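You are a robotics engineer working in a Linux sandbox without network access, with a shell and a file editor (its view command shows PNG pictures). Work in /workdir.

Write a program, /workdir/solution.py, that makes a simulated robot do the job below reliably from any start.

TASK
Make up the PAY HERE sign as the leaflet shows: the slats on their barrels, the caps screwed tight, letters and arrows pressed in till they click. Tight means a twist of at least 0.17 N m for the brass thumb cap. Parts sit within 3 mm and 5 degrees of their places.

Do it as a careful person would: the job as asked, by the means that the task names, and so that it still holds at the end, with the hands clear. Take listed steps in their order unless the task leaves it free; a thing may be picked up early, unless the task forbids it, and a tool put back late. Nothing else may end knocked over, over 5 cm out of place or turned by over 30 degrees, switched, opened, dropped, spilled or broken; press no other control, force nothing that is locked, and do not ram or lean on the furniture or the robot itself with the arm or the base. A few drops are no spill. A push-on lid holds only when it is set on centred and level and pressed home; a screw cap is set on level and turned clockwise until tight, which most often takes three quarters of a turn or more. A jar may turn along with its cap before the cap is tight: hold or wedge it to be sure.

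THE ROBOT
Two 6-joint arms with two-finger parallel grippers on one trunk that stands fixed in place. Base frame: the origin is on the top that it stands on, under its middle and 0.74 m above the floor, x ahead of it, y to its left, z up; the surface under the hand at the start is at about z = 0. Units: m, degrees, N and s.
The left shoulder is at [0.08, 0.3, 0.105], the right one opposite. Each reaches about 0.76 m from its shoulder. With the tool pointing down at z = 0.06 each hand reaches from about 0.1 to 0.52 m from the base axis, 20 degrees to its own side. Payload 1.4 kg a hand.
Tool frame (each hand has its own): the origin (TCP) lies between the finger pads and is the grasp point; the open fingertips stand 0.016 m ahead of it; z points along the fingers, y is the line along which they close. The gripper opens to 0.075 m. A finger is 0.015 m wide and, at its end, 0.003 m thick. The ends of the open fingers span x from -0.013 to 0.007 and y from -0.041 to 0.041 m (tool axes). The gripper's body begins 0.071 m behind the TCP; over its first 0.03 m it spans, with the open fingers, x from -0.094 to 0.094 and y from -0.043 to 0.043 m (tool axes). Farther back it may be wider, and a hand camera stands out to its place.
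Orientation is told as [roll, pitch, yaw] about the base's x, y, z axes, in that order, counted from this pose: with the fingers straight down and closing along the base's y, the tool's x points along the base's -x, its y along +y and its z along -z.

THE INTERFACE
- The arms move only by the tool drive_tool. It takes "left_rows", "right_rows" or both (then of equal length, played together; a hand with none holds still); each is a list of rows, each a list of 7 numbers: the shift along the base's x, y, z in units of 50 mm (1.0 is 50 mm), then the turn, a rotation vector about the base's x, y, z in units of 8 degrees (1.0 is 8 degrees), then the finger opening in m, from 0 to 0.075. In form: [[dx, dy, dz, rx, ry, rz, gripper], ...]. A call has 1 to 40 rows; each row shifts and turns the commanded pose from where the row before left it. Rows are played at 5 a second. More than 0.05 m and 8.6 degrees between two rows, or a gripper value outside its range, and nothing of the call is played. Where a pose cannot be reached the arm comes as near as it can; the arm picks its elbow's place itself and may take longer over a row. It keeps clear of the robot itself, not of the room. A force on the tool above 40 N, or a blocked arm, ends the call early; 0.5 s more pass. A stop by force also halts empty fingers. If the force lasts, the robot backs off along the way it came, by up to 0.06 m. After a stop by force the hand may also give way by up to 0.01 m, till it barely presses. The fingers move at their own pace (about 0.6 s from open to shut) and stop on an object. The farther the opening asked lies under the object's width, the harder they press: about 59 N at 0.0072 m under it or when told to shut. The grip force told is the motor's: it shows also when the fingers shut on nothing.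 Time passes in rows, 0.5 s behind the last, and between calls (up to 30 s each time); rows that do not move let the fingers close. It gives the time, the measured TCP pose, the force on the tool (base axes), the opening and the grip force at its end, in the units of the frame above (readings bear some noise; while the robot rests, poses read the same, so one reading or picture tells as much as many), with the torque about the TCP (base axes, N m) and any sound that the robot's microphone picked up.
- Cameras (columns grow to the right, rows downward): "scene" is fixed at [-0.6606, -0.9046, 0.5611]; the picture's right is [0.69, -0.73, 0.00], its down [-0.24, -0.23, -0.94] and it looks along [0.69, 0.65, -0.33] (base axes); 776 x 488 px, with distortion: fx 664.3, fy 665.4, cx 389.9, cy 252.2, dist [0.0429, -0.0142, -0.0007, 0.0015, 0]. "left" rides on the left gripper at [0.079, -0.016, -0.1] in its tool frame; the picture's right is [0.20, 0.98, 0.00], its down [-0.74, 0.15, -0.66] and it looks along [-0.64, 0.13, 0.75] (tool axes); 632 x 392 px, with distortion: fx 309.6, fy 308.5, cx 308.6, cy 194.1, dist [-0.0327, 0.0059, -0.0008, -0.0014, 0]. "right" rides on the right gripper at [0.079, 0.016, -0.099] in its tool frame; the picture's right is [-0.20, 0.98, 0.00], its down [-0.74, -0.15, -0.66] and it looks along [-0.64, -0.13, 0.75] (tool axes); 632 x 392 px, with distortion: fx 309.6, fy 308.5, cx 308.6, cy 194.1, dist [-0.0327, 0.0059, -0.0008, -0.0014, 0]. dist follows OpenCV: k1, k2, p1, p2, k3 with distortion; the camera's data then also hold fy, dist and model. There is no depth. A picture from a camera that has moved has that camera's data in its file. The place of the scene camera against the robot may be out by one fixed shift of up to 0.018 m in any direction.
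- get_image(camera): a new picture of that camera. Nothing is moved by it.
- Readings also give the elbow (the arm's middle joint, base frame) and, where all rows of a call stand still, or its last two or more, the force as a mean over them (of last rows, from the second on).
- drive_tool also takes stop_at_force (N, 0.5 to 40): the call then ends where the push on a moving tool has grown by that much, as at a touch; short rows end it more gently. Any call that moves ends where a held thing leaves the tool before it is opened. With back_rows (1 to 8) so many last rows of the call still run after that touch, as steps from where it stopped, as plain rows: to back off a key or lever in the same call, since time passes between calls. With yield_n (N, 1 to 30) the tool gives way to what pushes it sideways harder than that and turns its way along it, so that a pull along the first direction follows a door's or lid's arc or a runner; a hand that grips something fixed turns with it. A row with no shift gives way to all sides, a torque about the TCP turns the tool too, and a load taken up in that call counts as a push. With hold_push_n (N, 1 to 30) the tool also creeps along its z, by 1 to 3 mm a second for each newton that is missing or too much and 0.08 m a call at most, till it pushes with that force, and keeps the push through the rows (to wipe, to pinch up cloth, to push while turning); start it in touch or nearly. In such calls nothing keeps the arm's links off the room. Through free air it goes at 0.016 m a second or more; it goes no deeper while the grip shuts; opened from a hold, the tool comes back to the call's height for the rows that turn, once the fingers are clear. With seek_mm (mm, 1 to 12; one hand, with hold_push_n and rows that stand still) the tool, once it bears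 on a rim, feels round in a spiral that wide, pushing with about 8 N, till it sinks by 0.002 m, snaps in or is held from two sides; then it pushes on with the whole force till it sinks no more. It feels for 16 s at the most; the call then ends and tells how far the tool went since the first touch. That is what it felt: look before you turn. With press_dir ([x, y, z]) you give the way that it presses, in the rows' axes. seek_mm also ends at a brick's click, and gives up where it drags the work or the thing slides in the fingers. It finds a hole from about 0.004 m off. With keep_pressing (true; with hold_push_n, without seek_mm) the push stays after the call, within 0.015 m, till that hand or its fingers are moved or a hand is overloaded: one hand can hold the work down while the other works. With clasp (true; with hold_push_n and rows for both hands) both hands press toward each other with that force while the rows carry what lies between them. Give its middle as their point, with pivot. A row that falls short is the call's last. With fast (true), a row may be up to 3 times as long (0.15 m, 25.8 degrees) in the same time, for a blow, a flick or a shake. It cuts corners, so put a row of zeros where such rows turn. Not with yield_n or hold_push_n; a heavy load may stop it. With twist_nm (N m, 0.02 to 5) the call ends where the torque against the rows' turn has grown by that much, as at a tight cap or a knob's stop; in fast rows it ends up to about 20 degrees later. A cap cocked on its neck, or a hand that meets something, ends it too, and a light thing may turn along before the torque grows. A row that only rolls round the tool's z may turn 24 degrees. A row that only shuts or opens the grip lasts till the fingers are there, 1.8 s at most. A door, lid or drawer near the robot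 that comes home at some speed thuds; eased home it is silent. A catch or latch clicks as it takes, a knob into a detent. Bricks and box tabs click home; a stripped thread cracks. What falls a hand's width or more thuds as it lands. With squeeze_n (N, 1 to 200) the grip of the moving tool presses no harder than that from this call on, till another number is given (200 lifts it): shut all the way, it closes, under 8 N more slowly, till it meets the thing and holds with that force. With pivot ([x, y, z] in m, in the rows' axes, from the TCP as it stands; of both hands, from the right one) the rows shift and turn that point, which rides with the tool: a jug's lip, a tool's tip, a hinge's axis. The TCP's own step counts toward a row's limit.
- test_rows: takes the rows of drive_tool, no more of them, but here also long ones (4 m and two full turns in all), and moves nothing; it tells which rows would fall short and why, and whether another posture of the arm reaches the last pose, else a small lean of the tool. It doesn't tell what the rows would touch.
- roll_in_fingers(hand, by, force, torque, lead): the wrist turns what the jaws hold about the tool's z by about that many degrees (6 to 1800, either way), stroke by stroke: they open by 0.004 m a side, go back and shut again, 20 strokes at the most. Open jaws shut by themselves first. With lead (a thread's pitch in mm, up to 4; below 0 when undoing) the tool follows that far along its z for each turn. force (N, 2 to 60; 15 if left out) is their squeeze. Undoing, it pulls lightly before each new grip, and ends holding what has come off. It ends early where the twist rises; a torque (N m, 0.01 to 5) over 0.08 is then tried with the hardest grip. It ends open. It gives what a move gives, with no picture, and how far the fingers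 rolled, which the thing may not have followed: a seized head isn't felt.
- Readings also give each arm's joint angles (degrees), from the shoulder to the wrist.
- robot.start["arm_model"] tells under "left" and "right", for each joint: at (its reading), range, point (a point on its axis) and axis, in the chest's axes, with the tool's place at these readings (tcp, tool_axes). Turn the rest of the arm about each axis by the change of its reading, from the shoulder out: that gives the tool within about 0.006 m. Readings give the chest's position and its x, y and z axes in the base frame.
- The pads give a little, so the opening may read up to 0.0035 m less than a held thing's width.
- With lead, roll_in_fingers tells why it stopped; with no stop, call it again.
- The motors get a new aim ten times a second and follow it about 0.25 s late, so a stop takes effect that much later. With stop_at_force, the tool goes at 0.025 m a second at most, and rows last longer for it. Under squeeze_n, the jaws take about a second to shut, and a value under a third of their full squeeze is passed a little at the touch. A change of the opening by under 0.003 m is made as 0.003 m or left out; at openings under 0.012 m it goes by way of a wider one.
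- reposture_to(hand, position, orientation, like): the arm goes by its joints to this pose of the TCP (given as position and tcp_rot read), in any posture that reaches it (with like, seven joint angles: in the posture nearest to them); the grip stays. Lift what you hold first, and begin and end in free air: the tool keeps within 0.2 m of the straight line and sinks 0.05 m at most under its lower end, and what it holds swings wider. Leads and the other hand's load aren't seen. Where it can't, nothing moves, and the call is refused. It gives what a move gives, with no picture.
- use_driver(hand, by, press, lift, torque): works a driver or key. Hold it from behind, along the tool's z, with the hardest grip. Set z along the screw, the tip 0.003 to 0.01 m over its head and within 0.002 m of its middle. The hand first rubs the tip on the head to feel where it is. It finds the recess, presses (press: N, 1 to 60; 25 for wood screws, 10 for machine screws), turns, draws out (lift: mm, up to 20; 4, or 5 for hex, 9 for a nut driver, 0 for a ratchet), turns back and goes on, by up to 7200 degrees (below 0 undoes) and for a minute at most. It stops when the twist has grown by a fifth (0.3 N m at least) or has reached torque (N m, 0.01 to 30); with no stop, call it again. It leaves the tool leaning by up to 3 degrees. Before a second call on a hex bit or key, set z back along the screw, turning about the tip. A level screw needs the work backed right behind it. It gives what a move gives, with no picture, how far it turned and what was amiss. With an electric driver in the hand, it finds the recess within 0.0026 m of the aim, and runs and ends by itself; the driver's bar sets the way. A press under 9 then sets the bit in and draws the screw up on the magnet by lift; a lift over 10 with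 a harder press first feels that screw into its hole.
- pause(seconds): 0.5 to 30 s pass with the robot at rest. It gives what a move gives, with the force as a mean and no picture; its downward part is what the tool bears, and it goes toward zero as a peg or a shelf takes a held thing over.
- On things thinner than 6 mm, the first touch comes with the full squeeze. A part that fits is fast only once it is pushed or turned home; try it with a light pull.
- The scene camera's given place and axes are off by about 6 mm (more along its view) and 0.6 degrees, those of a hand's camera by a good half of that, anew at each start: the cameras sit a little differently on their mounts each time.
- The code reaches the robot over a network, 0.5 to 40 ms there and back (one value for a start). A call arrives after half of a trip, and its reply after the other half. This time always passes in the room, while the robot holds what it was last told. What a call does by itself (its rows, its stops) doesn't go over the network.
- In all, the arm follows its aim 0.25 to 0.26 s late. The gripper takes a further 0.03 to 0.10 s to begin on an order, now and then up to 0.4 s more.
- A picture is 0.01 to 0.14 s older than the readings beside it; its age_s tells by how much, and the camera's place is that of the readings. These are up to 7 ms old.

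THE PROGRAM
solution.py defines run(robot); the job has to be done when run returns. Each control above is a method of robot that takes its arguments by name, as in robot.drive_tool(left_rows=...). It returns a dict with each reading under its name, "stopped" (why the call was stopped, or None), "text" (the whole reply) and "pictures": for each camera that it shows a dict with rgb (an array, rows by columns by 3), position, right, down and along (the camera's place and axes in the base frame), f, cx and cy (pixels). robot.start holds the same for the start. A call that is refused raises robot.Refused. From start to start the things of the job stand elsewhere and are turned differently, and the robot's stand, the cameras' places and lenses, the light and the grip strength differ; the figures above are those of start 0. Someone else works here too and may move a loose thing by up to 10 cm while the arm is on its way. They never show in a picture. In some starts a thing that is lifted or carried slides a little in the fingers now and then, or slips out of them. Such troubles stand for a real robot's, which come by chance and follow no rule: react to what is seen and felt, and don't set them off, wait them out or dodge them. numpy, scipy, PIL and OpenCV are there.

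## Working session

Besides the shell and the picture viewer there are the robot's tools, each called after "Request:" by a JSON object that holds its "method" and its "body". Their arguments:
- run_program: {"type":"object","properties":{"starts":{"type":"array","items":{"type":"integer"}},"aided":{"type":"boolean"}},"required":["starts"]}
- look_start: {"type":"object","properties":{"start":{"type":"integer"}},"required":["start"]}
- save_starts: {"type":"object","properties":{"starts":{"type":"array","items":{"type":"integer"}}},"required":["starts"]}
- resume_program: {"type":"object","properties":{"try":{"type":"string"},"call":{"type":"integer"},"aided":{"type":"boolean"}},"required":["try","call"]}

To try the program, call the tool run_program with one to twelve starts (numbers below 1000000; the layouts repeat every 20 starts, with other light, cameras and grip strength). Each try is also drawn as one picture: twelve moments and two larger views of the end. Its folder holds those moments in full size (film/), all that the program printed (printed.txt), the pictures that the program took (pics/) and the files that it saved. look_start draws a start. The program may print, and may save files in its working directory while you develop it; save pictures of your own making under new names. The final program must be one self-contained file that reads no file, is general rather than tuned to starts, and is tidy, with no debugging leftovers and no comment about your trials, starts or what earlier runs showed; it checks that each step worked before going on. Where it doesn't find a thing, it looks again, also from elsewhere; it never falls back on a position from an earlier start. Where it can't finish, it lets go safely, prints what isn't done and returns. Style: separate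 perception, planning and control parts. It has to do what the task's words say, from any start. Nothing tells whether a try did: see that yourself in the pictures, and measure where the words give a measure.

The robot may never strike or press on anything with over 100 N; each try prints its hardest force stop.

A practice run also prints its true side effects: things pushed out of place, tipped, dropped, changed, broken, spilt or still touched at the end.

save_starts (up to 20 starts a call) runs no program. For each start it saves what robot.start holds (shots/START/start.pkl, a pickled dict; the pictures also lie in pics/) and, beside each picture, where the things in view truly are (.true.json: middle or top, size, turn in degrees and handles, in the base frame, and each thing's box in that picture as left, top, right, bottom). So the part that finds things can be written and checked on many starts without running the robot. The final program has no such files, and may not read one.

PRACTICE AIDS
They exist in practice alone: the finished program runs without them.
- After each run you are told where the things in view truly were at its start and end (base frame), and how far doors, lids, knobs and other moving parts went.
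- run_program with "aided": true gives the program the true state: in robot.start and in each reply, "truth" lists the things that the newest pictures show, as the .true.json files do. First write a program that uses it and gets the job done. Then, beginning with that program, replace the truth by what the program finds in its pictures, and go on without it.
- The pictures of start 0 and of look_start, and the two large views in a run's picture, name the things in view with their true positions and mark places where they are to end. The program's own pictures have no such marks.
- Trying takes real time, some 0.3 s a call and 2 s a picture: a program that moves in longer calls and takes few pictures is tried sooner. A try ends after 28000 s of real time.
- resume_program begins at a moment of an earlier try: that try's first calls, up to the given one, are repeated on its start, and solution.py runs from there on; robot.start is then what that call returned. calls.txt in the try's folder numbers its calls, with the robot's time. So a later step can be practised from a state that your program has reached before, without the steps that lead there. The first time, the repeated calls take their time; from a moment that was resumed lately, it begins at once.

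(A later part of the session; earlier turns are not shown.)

View /workdir/tmp/a.png

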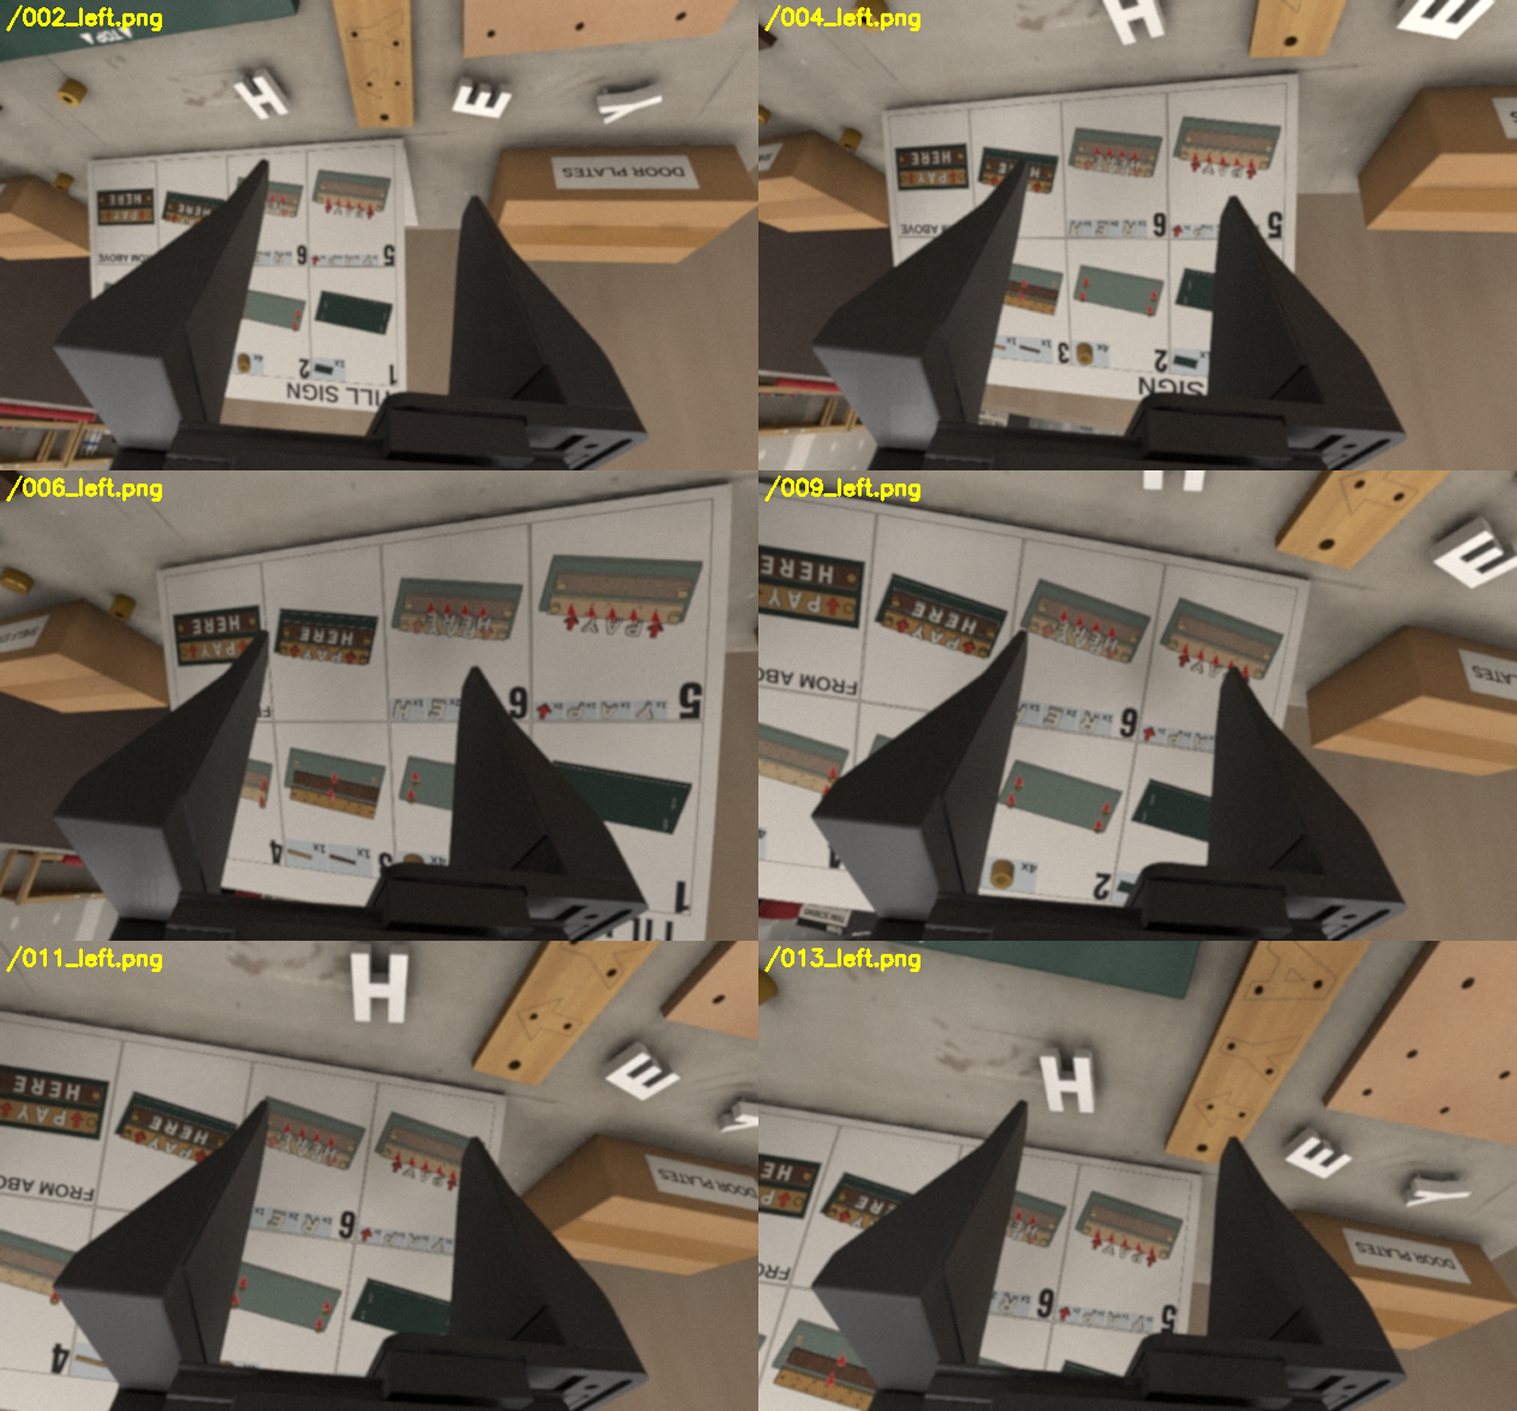

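View /workdir/tmp/b.png

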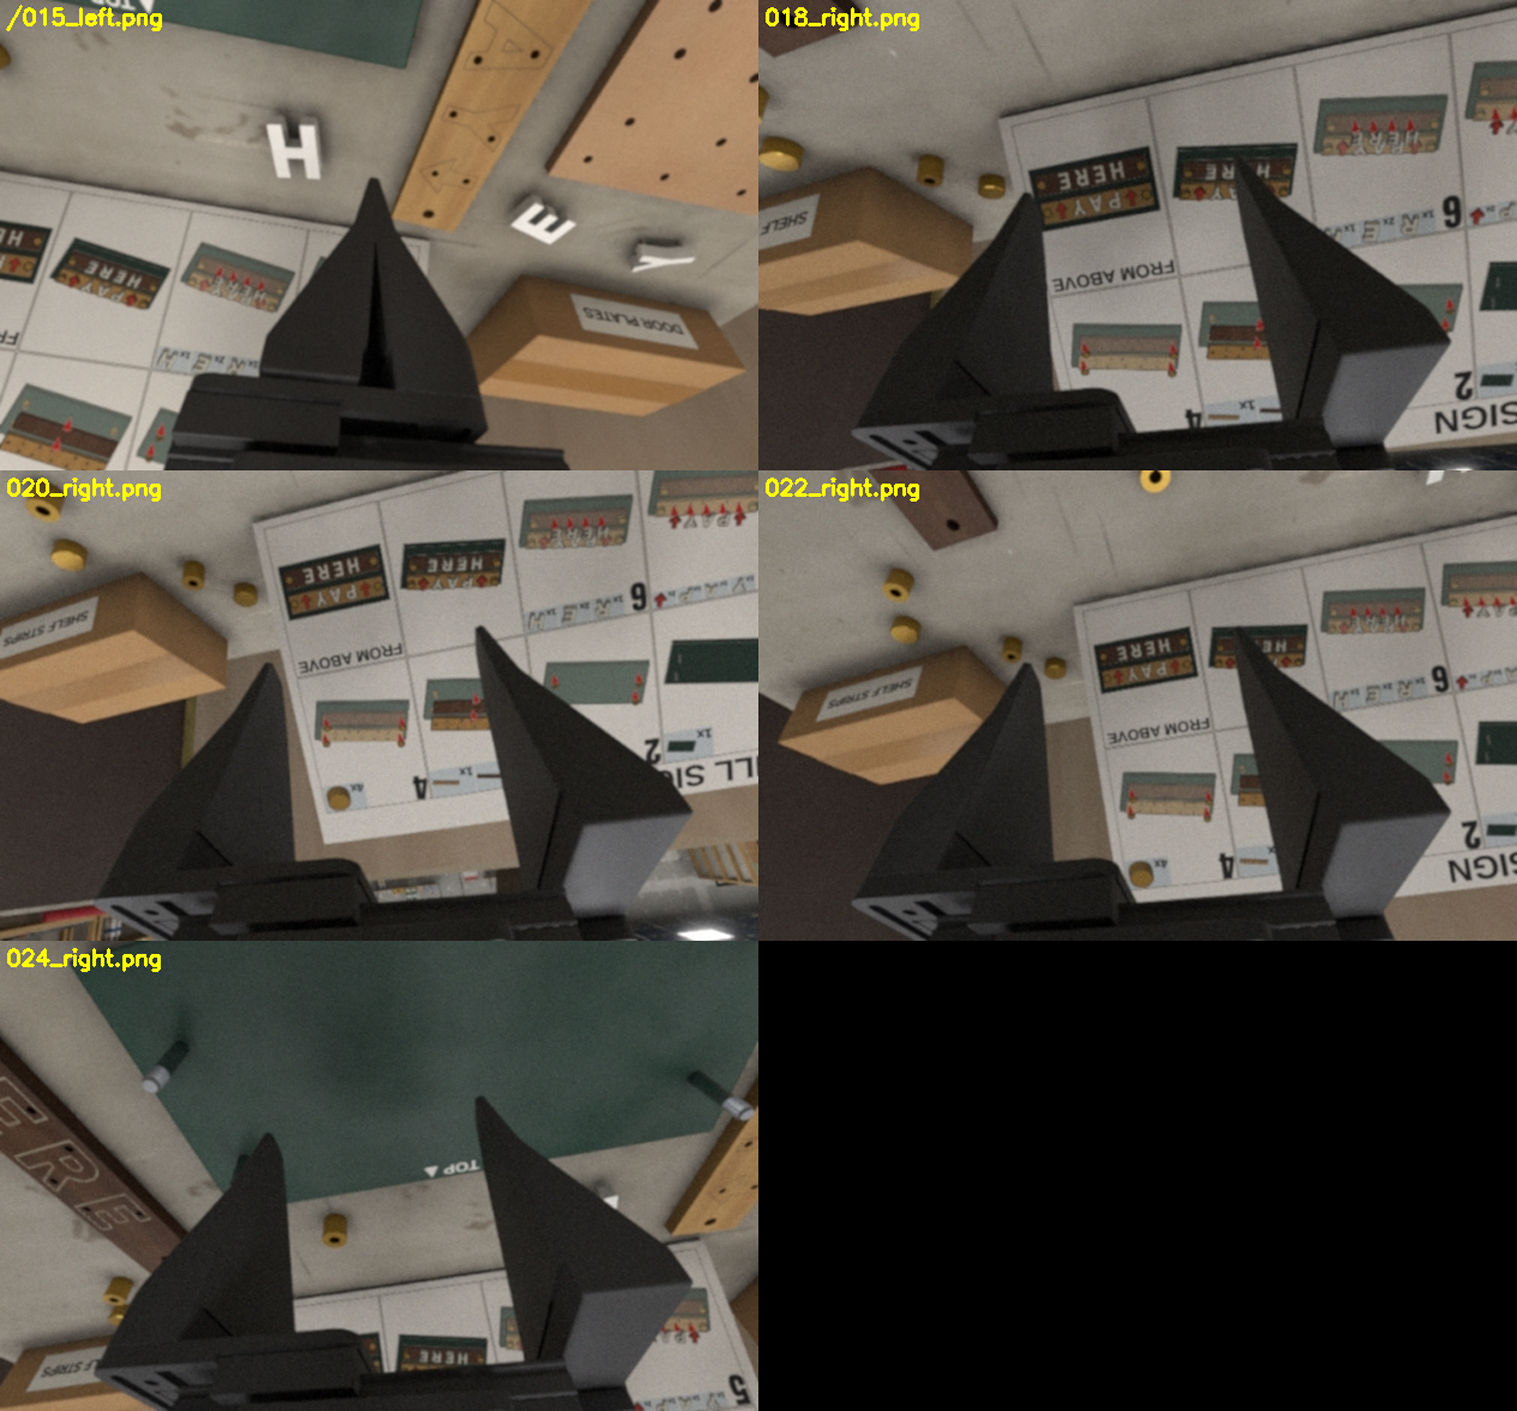

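```bash
cd /workdir; python3 -c "
import cv2, numpy as np
a=cv2.imread('runs/003_start0/pics/018_right.png')[::-1,::-1]
b=cv2.imread('runs/003_start0/pics/006_left.png')[::-1,::-1]
cv2.imwrite('tmp/a.png',np.vstack([cv2.resize(a[150:392,100:600],None,fx=2.6,fy=2.6,interpolation=cv2.INTER_CUBIC),cv2.resize(b[150:392,20:520],None,fx=2.6,fy=2.6,interpolation=cv2.INTER_CUBIC)]))
"
```

```text
(no output)
```

View /workdir/tmp/a.png

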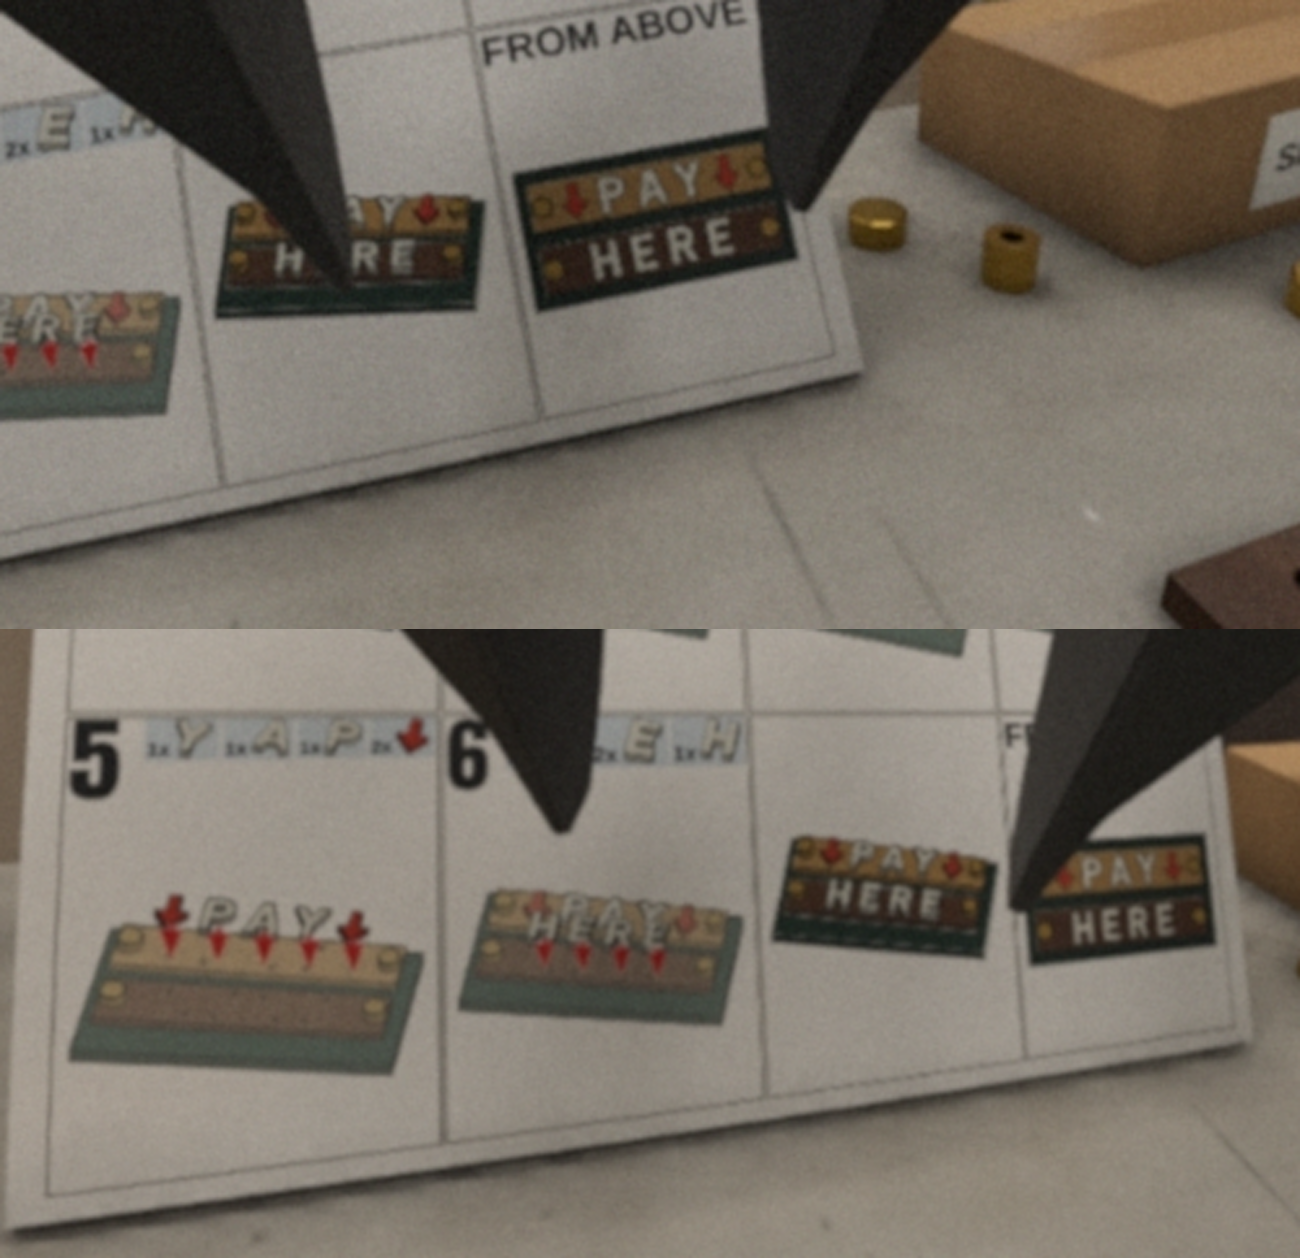

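```bash
cd /workdir
python3 - <<'E'
import pickle,numpy as np
from scipy.spatial.transform import Rotation as Rot
np.set_printoptions(precision=5,suppress=True,linewidth=150)
for h in('left','right'):
  res=[]
  for i in range(20):
    s=pickle.load(open(f'shots/{i}/start.pkl','rb')); m=s['arm_model'][h]
    P=np.array(m['point'])+[0,0,0.105];A=np.array(m['axis']);T=np.array(m['tcp'])+[0,0,.105];R=np.array(m['tool_axes']).T
    # wrist centre
    t=np.linalg.lstsq(np.c_[A[5],-A[6]],P[6]-P[5],rcond=None)[0]; W=P[5]+t[0]*A[5]
    L1=np.linalg.norm(P[3]-P[1]);L2=np.linalg.norm(P[4]-P[3]);d=W-P[4]
    u=P[1]-P[0];u[2]=0;r0=np.linalg.norm(u);u/=r0
    ang=lambda v:np.degrees(np.arctan2(v[2],v@u))
    q=m['at']
    a1,a2,a3=ang(P[3]-P[1]),ang(P[4]-P[3]),ang(d)
    res.append([r0,L1,L2,np.linalg.norm(d),d@A[5],d@A[4],*(R.T@(W-T)),*(R.T@A[6]),a1+q[1],a2-a1+q[3],a3-a2+q[4],ang(A[5]*(1 if h=='left' else -1))-a3])
    p=s['pictures'][h]; C=np.c_[p['right'],p['down'],p['along']]
    if i<3: print(h,R.T@(p['position']-T),(R.T@C).T.ravel(), p['dist'],p['cx'],p['cy'],p['fy'])
  print(np.mean(res,0));print(np.std(res,0))
print(s['arm_model'])
E
```

```text
left [ 0.07938 -0.01558 -0.09884] [ 0.20407  0.97897 -0.00044 -0.73911  0.15369 -0.65576 -0.64188  0.13412  0.755  ] [-0.0327  0.0059 -0.0008 -0.0014  0.    ] 308.6 194.1 308.5
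left [ 0.07901 -0.0169  -0.09912] [ 0.20344  0.97912 -0.0002  -0.7379   0.15321 -0.65733 -0.64344  0.13386  0.75375] [-0.0327  0.0059 -0.0008 -0.0014  0.    ] 308.6 194.1 308.5
left [ 0.07834 -0.0163  -0.09888] [ 0.20127  0.97952  0.00021 -0.73891  0.15208 -0.65642 -0.64308  0.13193  0.75445] [-0.0327  0.0059 -0.0008 -0.0014  0.    ] 308.6 194.1 308.5
[  0.02      0.26403   0.25225   0.074    -0.        0.00002  -0.044     0.       -0.1663   -0.        0.       -1.00001  90.00483  13.75607
 -13.76338  90.00316]
[0.00001 0.00003 0.00004 0.00004 0.00004 0.00004 0.00003 0.00004 0.00005 0.00003 0.00003 0.00006 0.00673 0.0105  0.02779 0.02737]
right [ 0.07895  0.01673 -0.09901] [-0.20179  0.97939  0.0003  -0.73953 -0.15206 -0.65568 -0.64226 -0.13247  0.75507] [-0.0327  0.0059 -0.0008 -0.0014  0.    ] 308.6 194.1 308.5
right [ 0.0789   0.01614 -0.09906] [-0.20236  0.97938 -0.00041 -0.7382  -0.15279 -0.65702 -0.64347 -0.13252  0.7539 ] [-0.0327  0.0059 -0.0008 -0.0014  0.    ] 308.6 194.1 308.5
right [ 0.07874  0.01626 -0.09915] [-0.20449  0.97892  0.00017 -0.73862 -0.15429 -0.65617 -0.64227 -0.13431  0.75462] [-0.0327  0.0059 -0.0008 -0.0014  0.    ] 308.6 194.1 308.5
[  0.02      0.26403   0.25224   0.07401  -0.       -0.00001  -0.044     0.       -0.1663   -0.       -0.        1.       90.00395  13.7613
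 -13.76123  89.99698]
[0.      0.00002 0.00004 0.00005 0.00004 0.00003 0.00004 0.00003 0.00003 0.00001 0.00004 0.00006 0.00634 0.00943 0.03472 0.03116]
{'left': {'at': [0.37, 25.71, 0.0, 75.85, 80.28, 89.76, 0.37], 'range': [[-148.0, 173.0], [-88.0, 118.0], [0.0, 0.0], [2.0, 175.0], [-88.0, 88.0], [2.0, 178.0], [-118.0, 118.0]], 'point': [[0.06, 0.3, -0.0409], [0.08, 0.2998, 0.0], [0.08, 0.2998, 0.0], [0.1945, 0.2991, 0.2379], [0.4466, 0.2975, 0.2476], [0.4837, 0.2973, 0.1723], [0.4431, 0.2974, 0.1383]], 'axis': [[0.0, 0.0, -1.0], [0.0064, 1.0, 0.0], [0.0, 0.0, 0.0], [0.0064, 1.0, 0.0], [0.0064, 1.0, 0.0], [0.9995, -0.0064, -0.0322], [0.0322, 0.0039, 0.9995]], 'slides': [False, False, False, False, False, False, False], 'tcp': [0.3949, 0.2969, 0.0088], 'tool_axes': [[-0.9995, 0.0, 0.0322], [-0.0001, 1.0, -0.0039], [-0.0322, -0.0039, -0.9995]]}, 'right': {'at': [0.32, 26.38, 0.0, 73.45, 81.67, 89.84, 0.38], 'range': [[-148.0, 173.0], [-88.0, 118.0], [0.0, 0.0], [2.0, 175.0], [-88.0, 88.0], [2.0, 178.0], [-118.0, 118.0]], 'point': [[0.06, -0.3, -0.0409], [0.08, -0.2999, 0.0], [0.08, -0.2999, 0.0], [0.1973, -0.2992, 0.2365], [0.449, -0.2978, 0.2538], [0.4865, -0.2976, 0.1788], [0.4461, -0.2978, 0.1446]], 'axis': [[0.0, 0.0, 1.0], [-0.0056, 1.0, 0.0], [0.0, 0.0, 0.0], [-0.0056, 1.0, 0.0], [-0.0056, 1.0, 0.0], [-0.9996, -0.0056, 0.0262], [-0.0262, 0.0026, -0.9997]], 'slides': [False, False, False, False, False, False, False], 'tcp': [0.3987, -0.2974, 0.0148], 'tool_axes': [[-0.9997, 0.001, 0.0262], [0.0011, 1.0, 0.0026], [-0.0262, 0.0026, -0.9997]]}}
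```

```bash
mkdir -p /workdir/dev; cd /workdir/dev; cat > kin.py <<'E'
import numpy as np, cv2, pickle
from scipy.spatial.transform import Rotation as Rot
DOWN=np.diag([-1.,1,-1]); D=np.pi/180
def rx(a): c,s=np.cos(a),np.sin(a); return np.array([[1,0,0],[0,c,-s],[0,s,c]])
def ry(a): c,s=np.cos(a),np.sin(a); return np.array([[c,0,s],[0,1,0],[-s,0,c]])
def rz(a): c,s=np.cos(a),np.sin(a); return np.array([[c,-s,0],[s,c,0],[0,0,1]])
def pose(R=np.eye(3),p=(0,0,0)):
    T=np.eye(4);T[:3,:3]=R;T[:3,3]=p;return T
def inv(T): return pose(T[:3,:3].T,-T[:3,:3].T@T[:3,3])
def expm(v): return cv2.Rodrigues(np.asarray(v,float))[0]
def logm(R): return Rot.from_matrix(R).as_rotvec()
def rpy(v): return rz(v[2]*D)@ry(v[1]*D)@rx(v[0]*D)@DOWN
SIDE={'left':1,'right':-1}
L1,L2,L3,BEND=0.26403,0.25225,0.074,13.76*D
TOOL=pose(np.array([[0,0,1],[0,1,0],[-1,0,0.]]),(0.1663,0,-0.044))
def frames(h,q):
    F=[pose(rz(q[0]),(0.06,0.3*SIDE[h],0.105))]
    F.append(F[-1]@pose(ry(q[1]-90*D),(0.02,0,0)))
    F.append(F[-1]@pose(ry(q[2]-BEND),(L1,0,0)))
    F.append(F[-1]@pose(ry(q[3]+BEND),(L2,0,0)))
    F.append(F[-1]@pose(rz(q[4]),(L3,0,0)))
    F.append(F[-1]@pose(rx(q[5])))
    F.append(F[-1]@TOOL)
    return F
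def fk(h,q): return frames(h,q)[-1]
def ik(h,T):
    W=(T@np.array([-0.044,0,-0.1663,1]))[:3]-(0.06,0.3*SIDE[h],0.105)
    q0=np.arctan2(W[1],W[0]); R=rz(-q0)@T[:3,:3]@TOOL[:3,:3].T
    a=R[:,0]; q4=np.arcsin(np.clip(a[1],-1,1)); ph=np.arctan2(-a[2],a[0])
    M=rz(-q4)@ry(-ph)@R; q5=np.arctan2(M[2,1],M[1,1])
    r=np.hypot(W[0],W[1])-0.02-L3*np.cos(ph); z=W[2]+L3*np.sin(ph)
    c=(r*r+z*z-L1*L1-L2*L2)/(2*L1*L2)
    if abs(c)>1: return None
    e=np.arccos(c); el=np.arctan2(z,r)+np.arctan2(L2*np.sin(e),L1+L2*np.cos(e))
    return np.array([q0,90*D-el,e+BEND,ph+el-e-BEND,q4,q5])
def tcp(r,h): return pose(rpy(r[h+'_tcp_rot']),r[h+'_position'])
def campose(p):
    R=np.c_[p['right'],p['down'],p['along']]; U,_,V=np.linalg.svd(R); return pose(U@V,p['position'])
def Kmat(p): return np.array([[p['f'],0,p['cx']],[0,p['fy'],p['cy']],[0,0,1.]])
def ok(h,T,m=2):
    q=ik(h,T)
    if q is None: return False
    q=q/D
    return abs(q[0])<145 and -88+m<q[1]<118-m and 20<q[2]<175-m and abs(q[3])<88-m and abs(q[4])<88-m and abs(q[5])<118-m
class Rec:
    def __init__(s,robot):
        s.robot=robot; s.log=[('start',{},robot.start)]; s.r=robot.start
        s.cmd={h:tcp(s.r,h) for h in SIDE}; s.g={h:s.r[h+'_width'] for h in SIDE}
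    def call(s,name,**k):
        r=getattr(s.robot,name)(**k); s.log.append((name,k,r))
        if 'left_position' in r: s.r=r
        return r
    def rows(s,h,T,g=None,step=0.03,ang=7,frm=None):
        A=s.cmd[h] if frm is None else frm
        g=s.g[h] if g is None else g; s.g[h]=g=min(g,0.075)
        d=T[:3,3]-A[:3,3]; w=logm(T[:3,:3]@A[:3,:3].T)/D
        n=int(max(1,np.ceil(np.linalg.norm(d)/step),np.ceil(np.linalg.norm(w)/ang)))
        s.cmd[h]=T.copy()
        return [[*map(float,d/n/0.05),*map(float,w/n/8),float(g)]]*n
    def go(s,h,T,g=None,step=0.03,ang=7,hold=0,measured=True,**k):
        rows=s.rows(h,T,g,step,ang,tcp(s.r,h) if measured else None)+[[0,0,0,0,0,0,s.g[h]]]*hold
        return s.call('drive_tool',**{h+'_rows':rows},**k)
    def pic(s,h): return s.call('get_image',camera=h)['pictures'][h]
    def save(s): pickle.dump(s.log,open('log.pkl','wb'))
if __name__=='__main__':
    np.set_printoptions(precision=4,suppress=True)
    s=pickle.load(open('../shots/5/start.pkl','rb'))
    for h in SIDE:
        T=tcp(s,h);q=ik(h,T);print(q/D,s[h+'_joint angles'],abs(fk(h,q)-T).max())
    T=pose(rpy([0.2,0.1,0.3]),[0.3003,-0.0996,0.1044]);print(ik('right',T)/D)
    T=pose(rpy([-.3,-24.8,-0.3]),[0.4724,0.0472,0.157]);print(ik('left',T)/D)
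    for z in (0.01,0.04,0.06,0.08,0.1,0.12,0.14,0.16,0.2):
        for tilt in (0,10,20,30,45):
            rr=[r for r in np.arange(0,0.8,0.005) if ok('left',pose(rpy([0,-tilt,0]),[0.06+r,0.3,z]))]
            print(f'z{z} t{tilt}',(round(rr[0],3),round(rr[-1],3)) if rr else None,end=' | ')
        print()
E
python3 kin.py | sed 's/np.float64//g'
cat > ../solution.py <<'E'
import sys; sys.path.insert(0,'/workdir/dev')
from kin import *
import time
def run(robot):
    R=Rec(robot); h='left'
    np.set_printoptions(precision=1,suppress=True)
    def show(tag): 
        r=R.r; print(tag,r['t'],np.array(r[h+'_position'])*1000,r[h+'_tcp_rot'],r[h+'_ft_force'],r[h+'_joint angles'],r['stopped'])
    def step(d,w=(0,0,0),hold=0,**k):
        R.call('drive_tool',left_rows=[[*(np.array(d)/50),*(np.array(w)/8),0.075]]+[[0,0,0,0,0,0,0.075]]*hold,**k); show(str(d)+str(w))
    t0=time.time()
    R.go(h,pose(rpy([0,0,0]),[0.3,0.3,0.1])); R.go(h,pose(rpy([0,0,0]),[0.3,0.2,0.08])); show('go')
    for i in range(3): step((0,0,0))
    R.call('pause',seconds=2); show('pause')
    for d in ((1,0,0),(-1,0,0),(0,1,0),(0,-1,0),(0,0,1),(0,0,-1)):
        for i in range(6): step(d)
    for w in ((0,0,1),(0,0,-1),(1,0,0),(-1,0,0),(0,1,0),(0,-1,0)):
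        for i in range(3): step((0,0,0),w)
    for d in ((20,0,0),(-20,0,0),(0,20,0),(0,-20,0),(0,0,20),(0,0,-20)):
        step(d); step((0,0,0))
    print('real',time.time()-t0, t0)
    R.save()
E
```

```text
[62.243  21.2417 82.1856 76.1833  0.5463 62.0464] [-62.2, 21.3, 0.0, 82.2, 76.2, 90.5, -62.0] 3.0878077872387166e-16
[ 0.3654 26.4484 73.2241 81.9276  0.299  -0.0346] [0.4, 26.4, 0.0, 73.3, 81.9, 89.7, 0.0] 1.1102230246251565e-16
[35.1049 16.7125 90.0597 73.1958  0.2213 34.8051]
[-33.3477  42.1803  39.531   76.9603  12.9647 -30.5303]
z0.01 t0 ((0.0), (0.465)) | z0.01 t10 ((0.0), (0.51)) | z0.01 t20 ((0.02), (0.555)) | z0.01 t30 ((0.065), (0.595)) | z0.01 t45 ((0.135), (0.66)) | 
z0.04 t0 ((0.0), (0.45)) | z0.04 t10 ((0.01), (0.5)) | z0.04 t20 ((0.025), (0.545)) | z0.04 t30 ((0.05), (0.59)) | z0.04 t45 ((0.12), (0.655)) | 
z0.06 t0 ((0.01), (0.44)) | z0.06 t10 ((0.02), (0.49)) | z0.06 t20 ((0.03), (0.535)) | z0.06 t30 ((0.05), (0.58)) | z0.06 t45 ((0.11), (0.65)) | 
z0.08 t0 ((0.025), (0.42)) | z0.08 t10 ((0.03), (0.48)) | z0.08 t20 ((0.035), (0.525)) | z0.08 t30 ((0.05), (0.575)) | z0.08 t45 ((0.095), (0.64)) | 
z0.1 t0 ((0.045), (0.405)) | z0.1 t10 ((0.045), (0.47)) | z0.1 t20 ((0.045), (0.515)) | z0.1 t30 ((0.05), (0.565)) | z0.1 t45 ((0.09), (0.635)) | 
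z0.12 t0 ((0.07), (0.38)) | z0.12 t10 ((0.06), (0.45)) | z0.12 t20 ((0.055), (0.505)) | z0.12 t30 ((0.05), (0.555)) | z0.12 t45 ((0.09), (0.625)) | 
z0.14 t0 ((0.1), (0.345)) | z0.14 t10 ((0.08), (0.43)) | z0.14 t20 ((0.065), (0.495)) | z0.14 t30 ((0.055), (0.54)) | z0.14 t45 ((0.09), (0.615)) | 
z0.16 t0 ((0.15), (0.3)) | z0.16 t10 ((0.105), (0.41)) | z0.16 t20 ((0.08), (0.48)) | z0.16 t30 ((0.065), (0.53)) | z0.16 t45 ((0.09), (0.605)) | 
z0.2 t0 None | z0.2 t10 ((0.185), (0.325)) | z0.2 t20 ((0.125), (0.435)) | z0.2 t30 ((0.09), (0.5)) | z0.2 t45 ((0.09), (0.58)) | 
```

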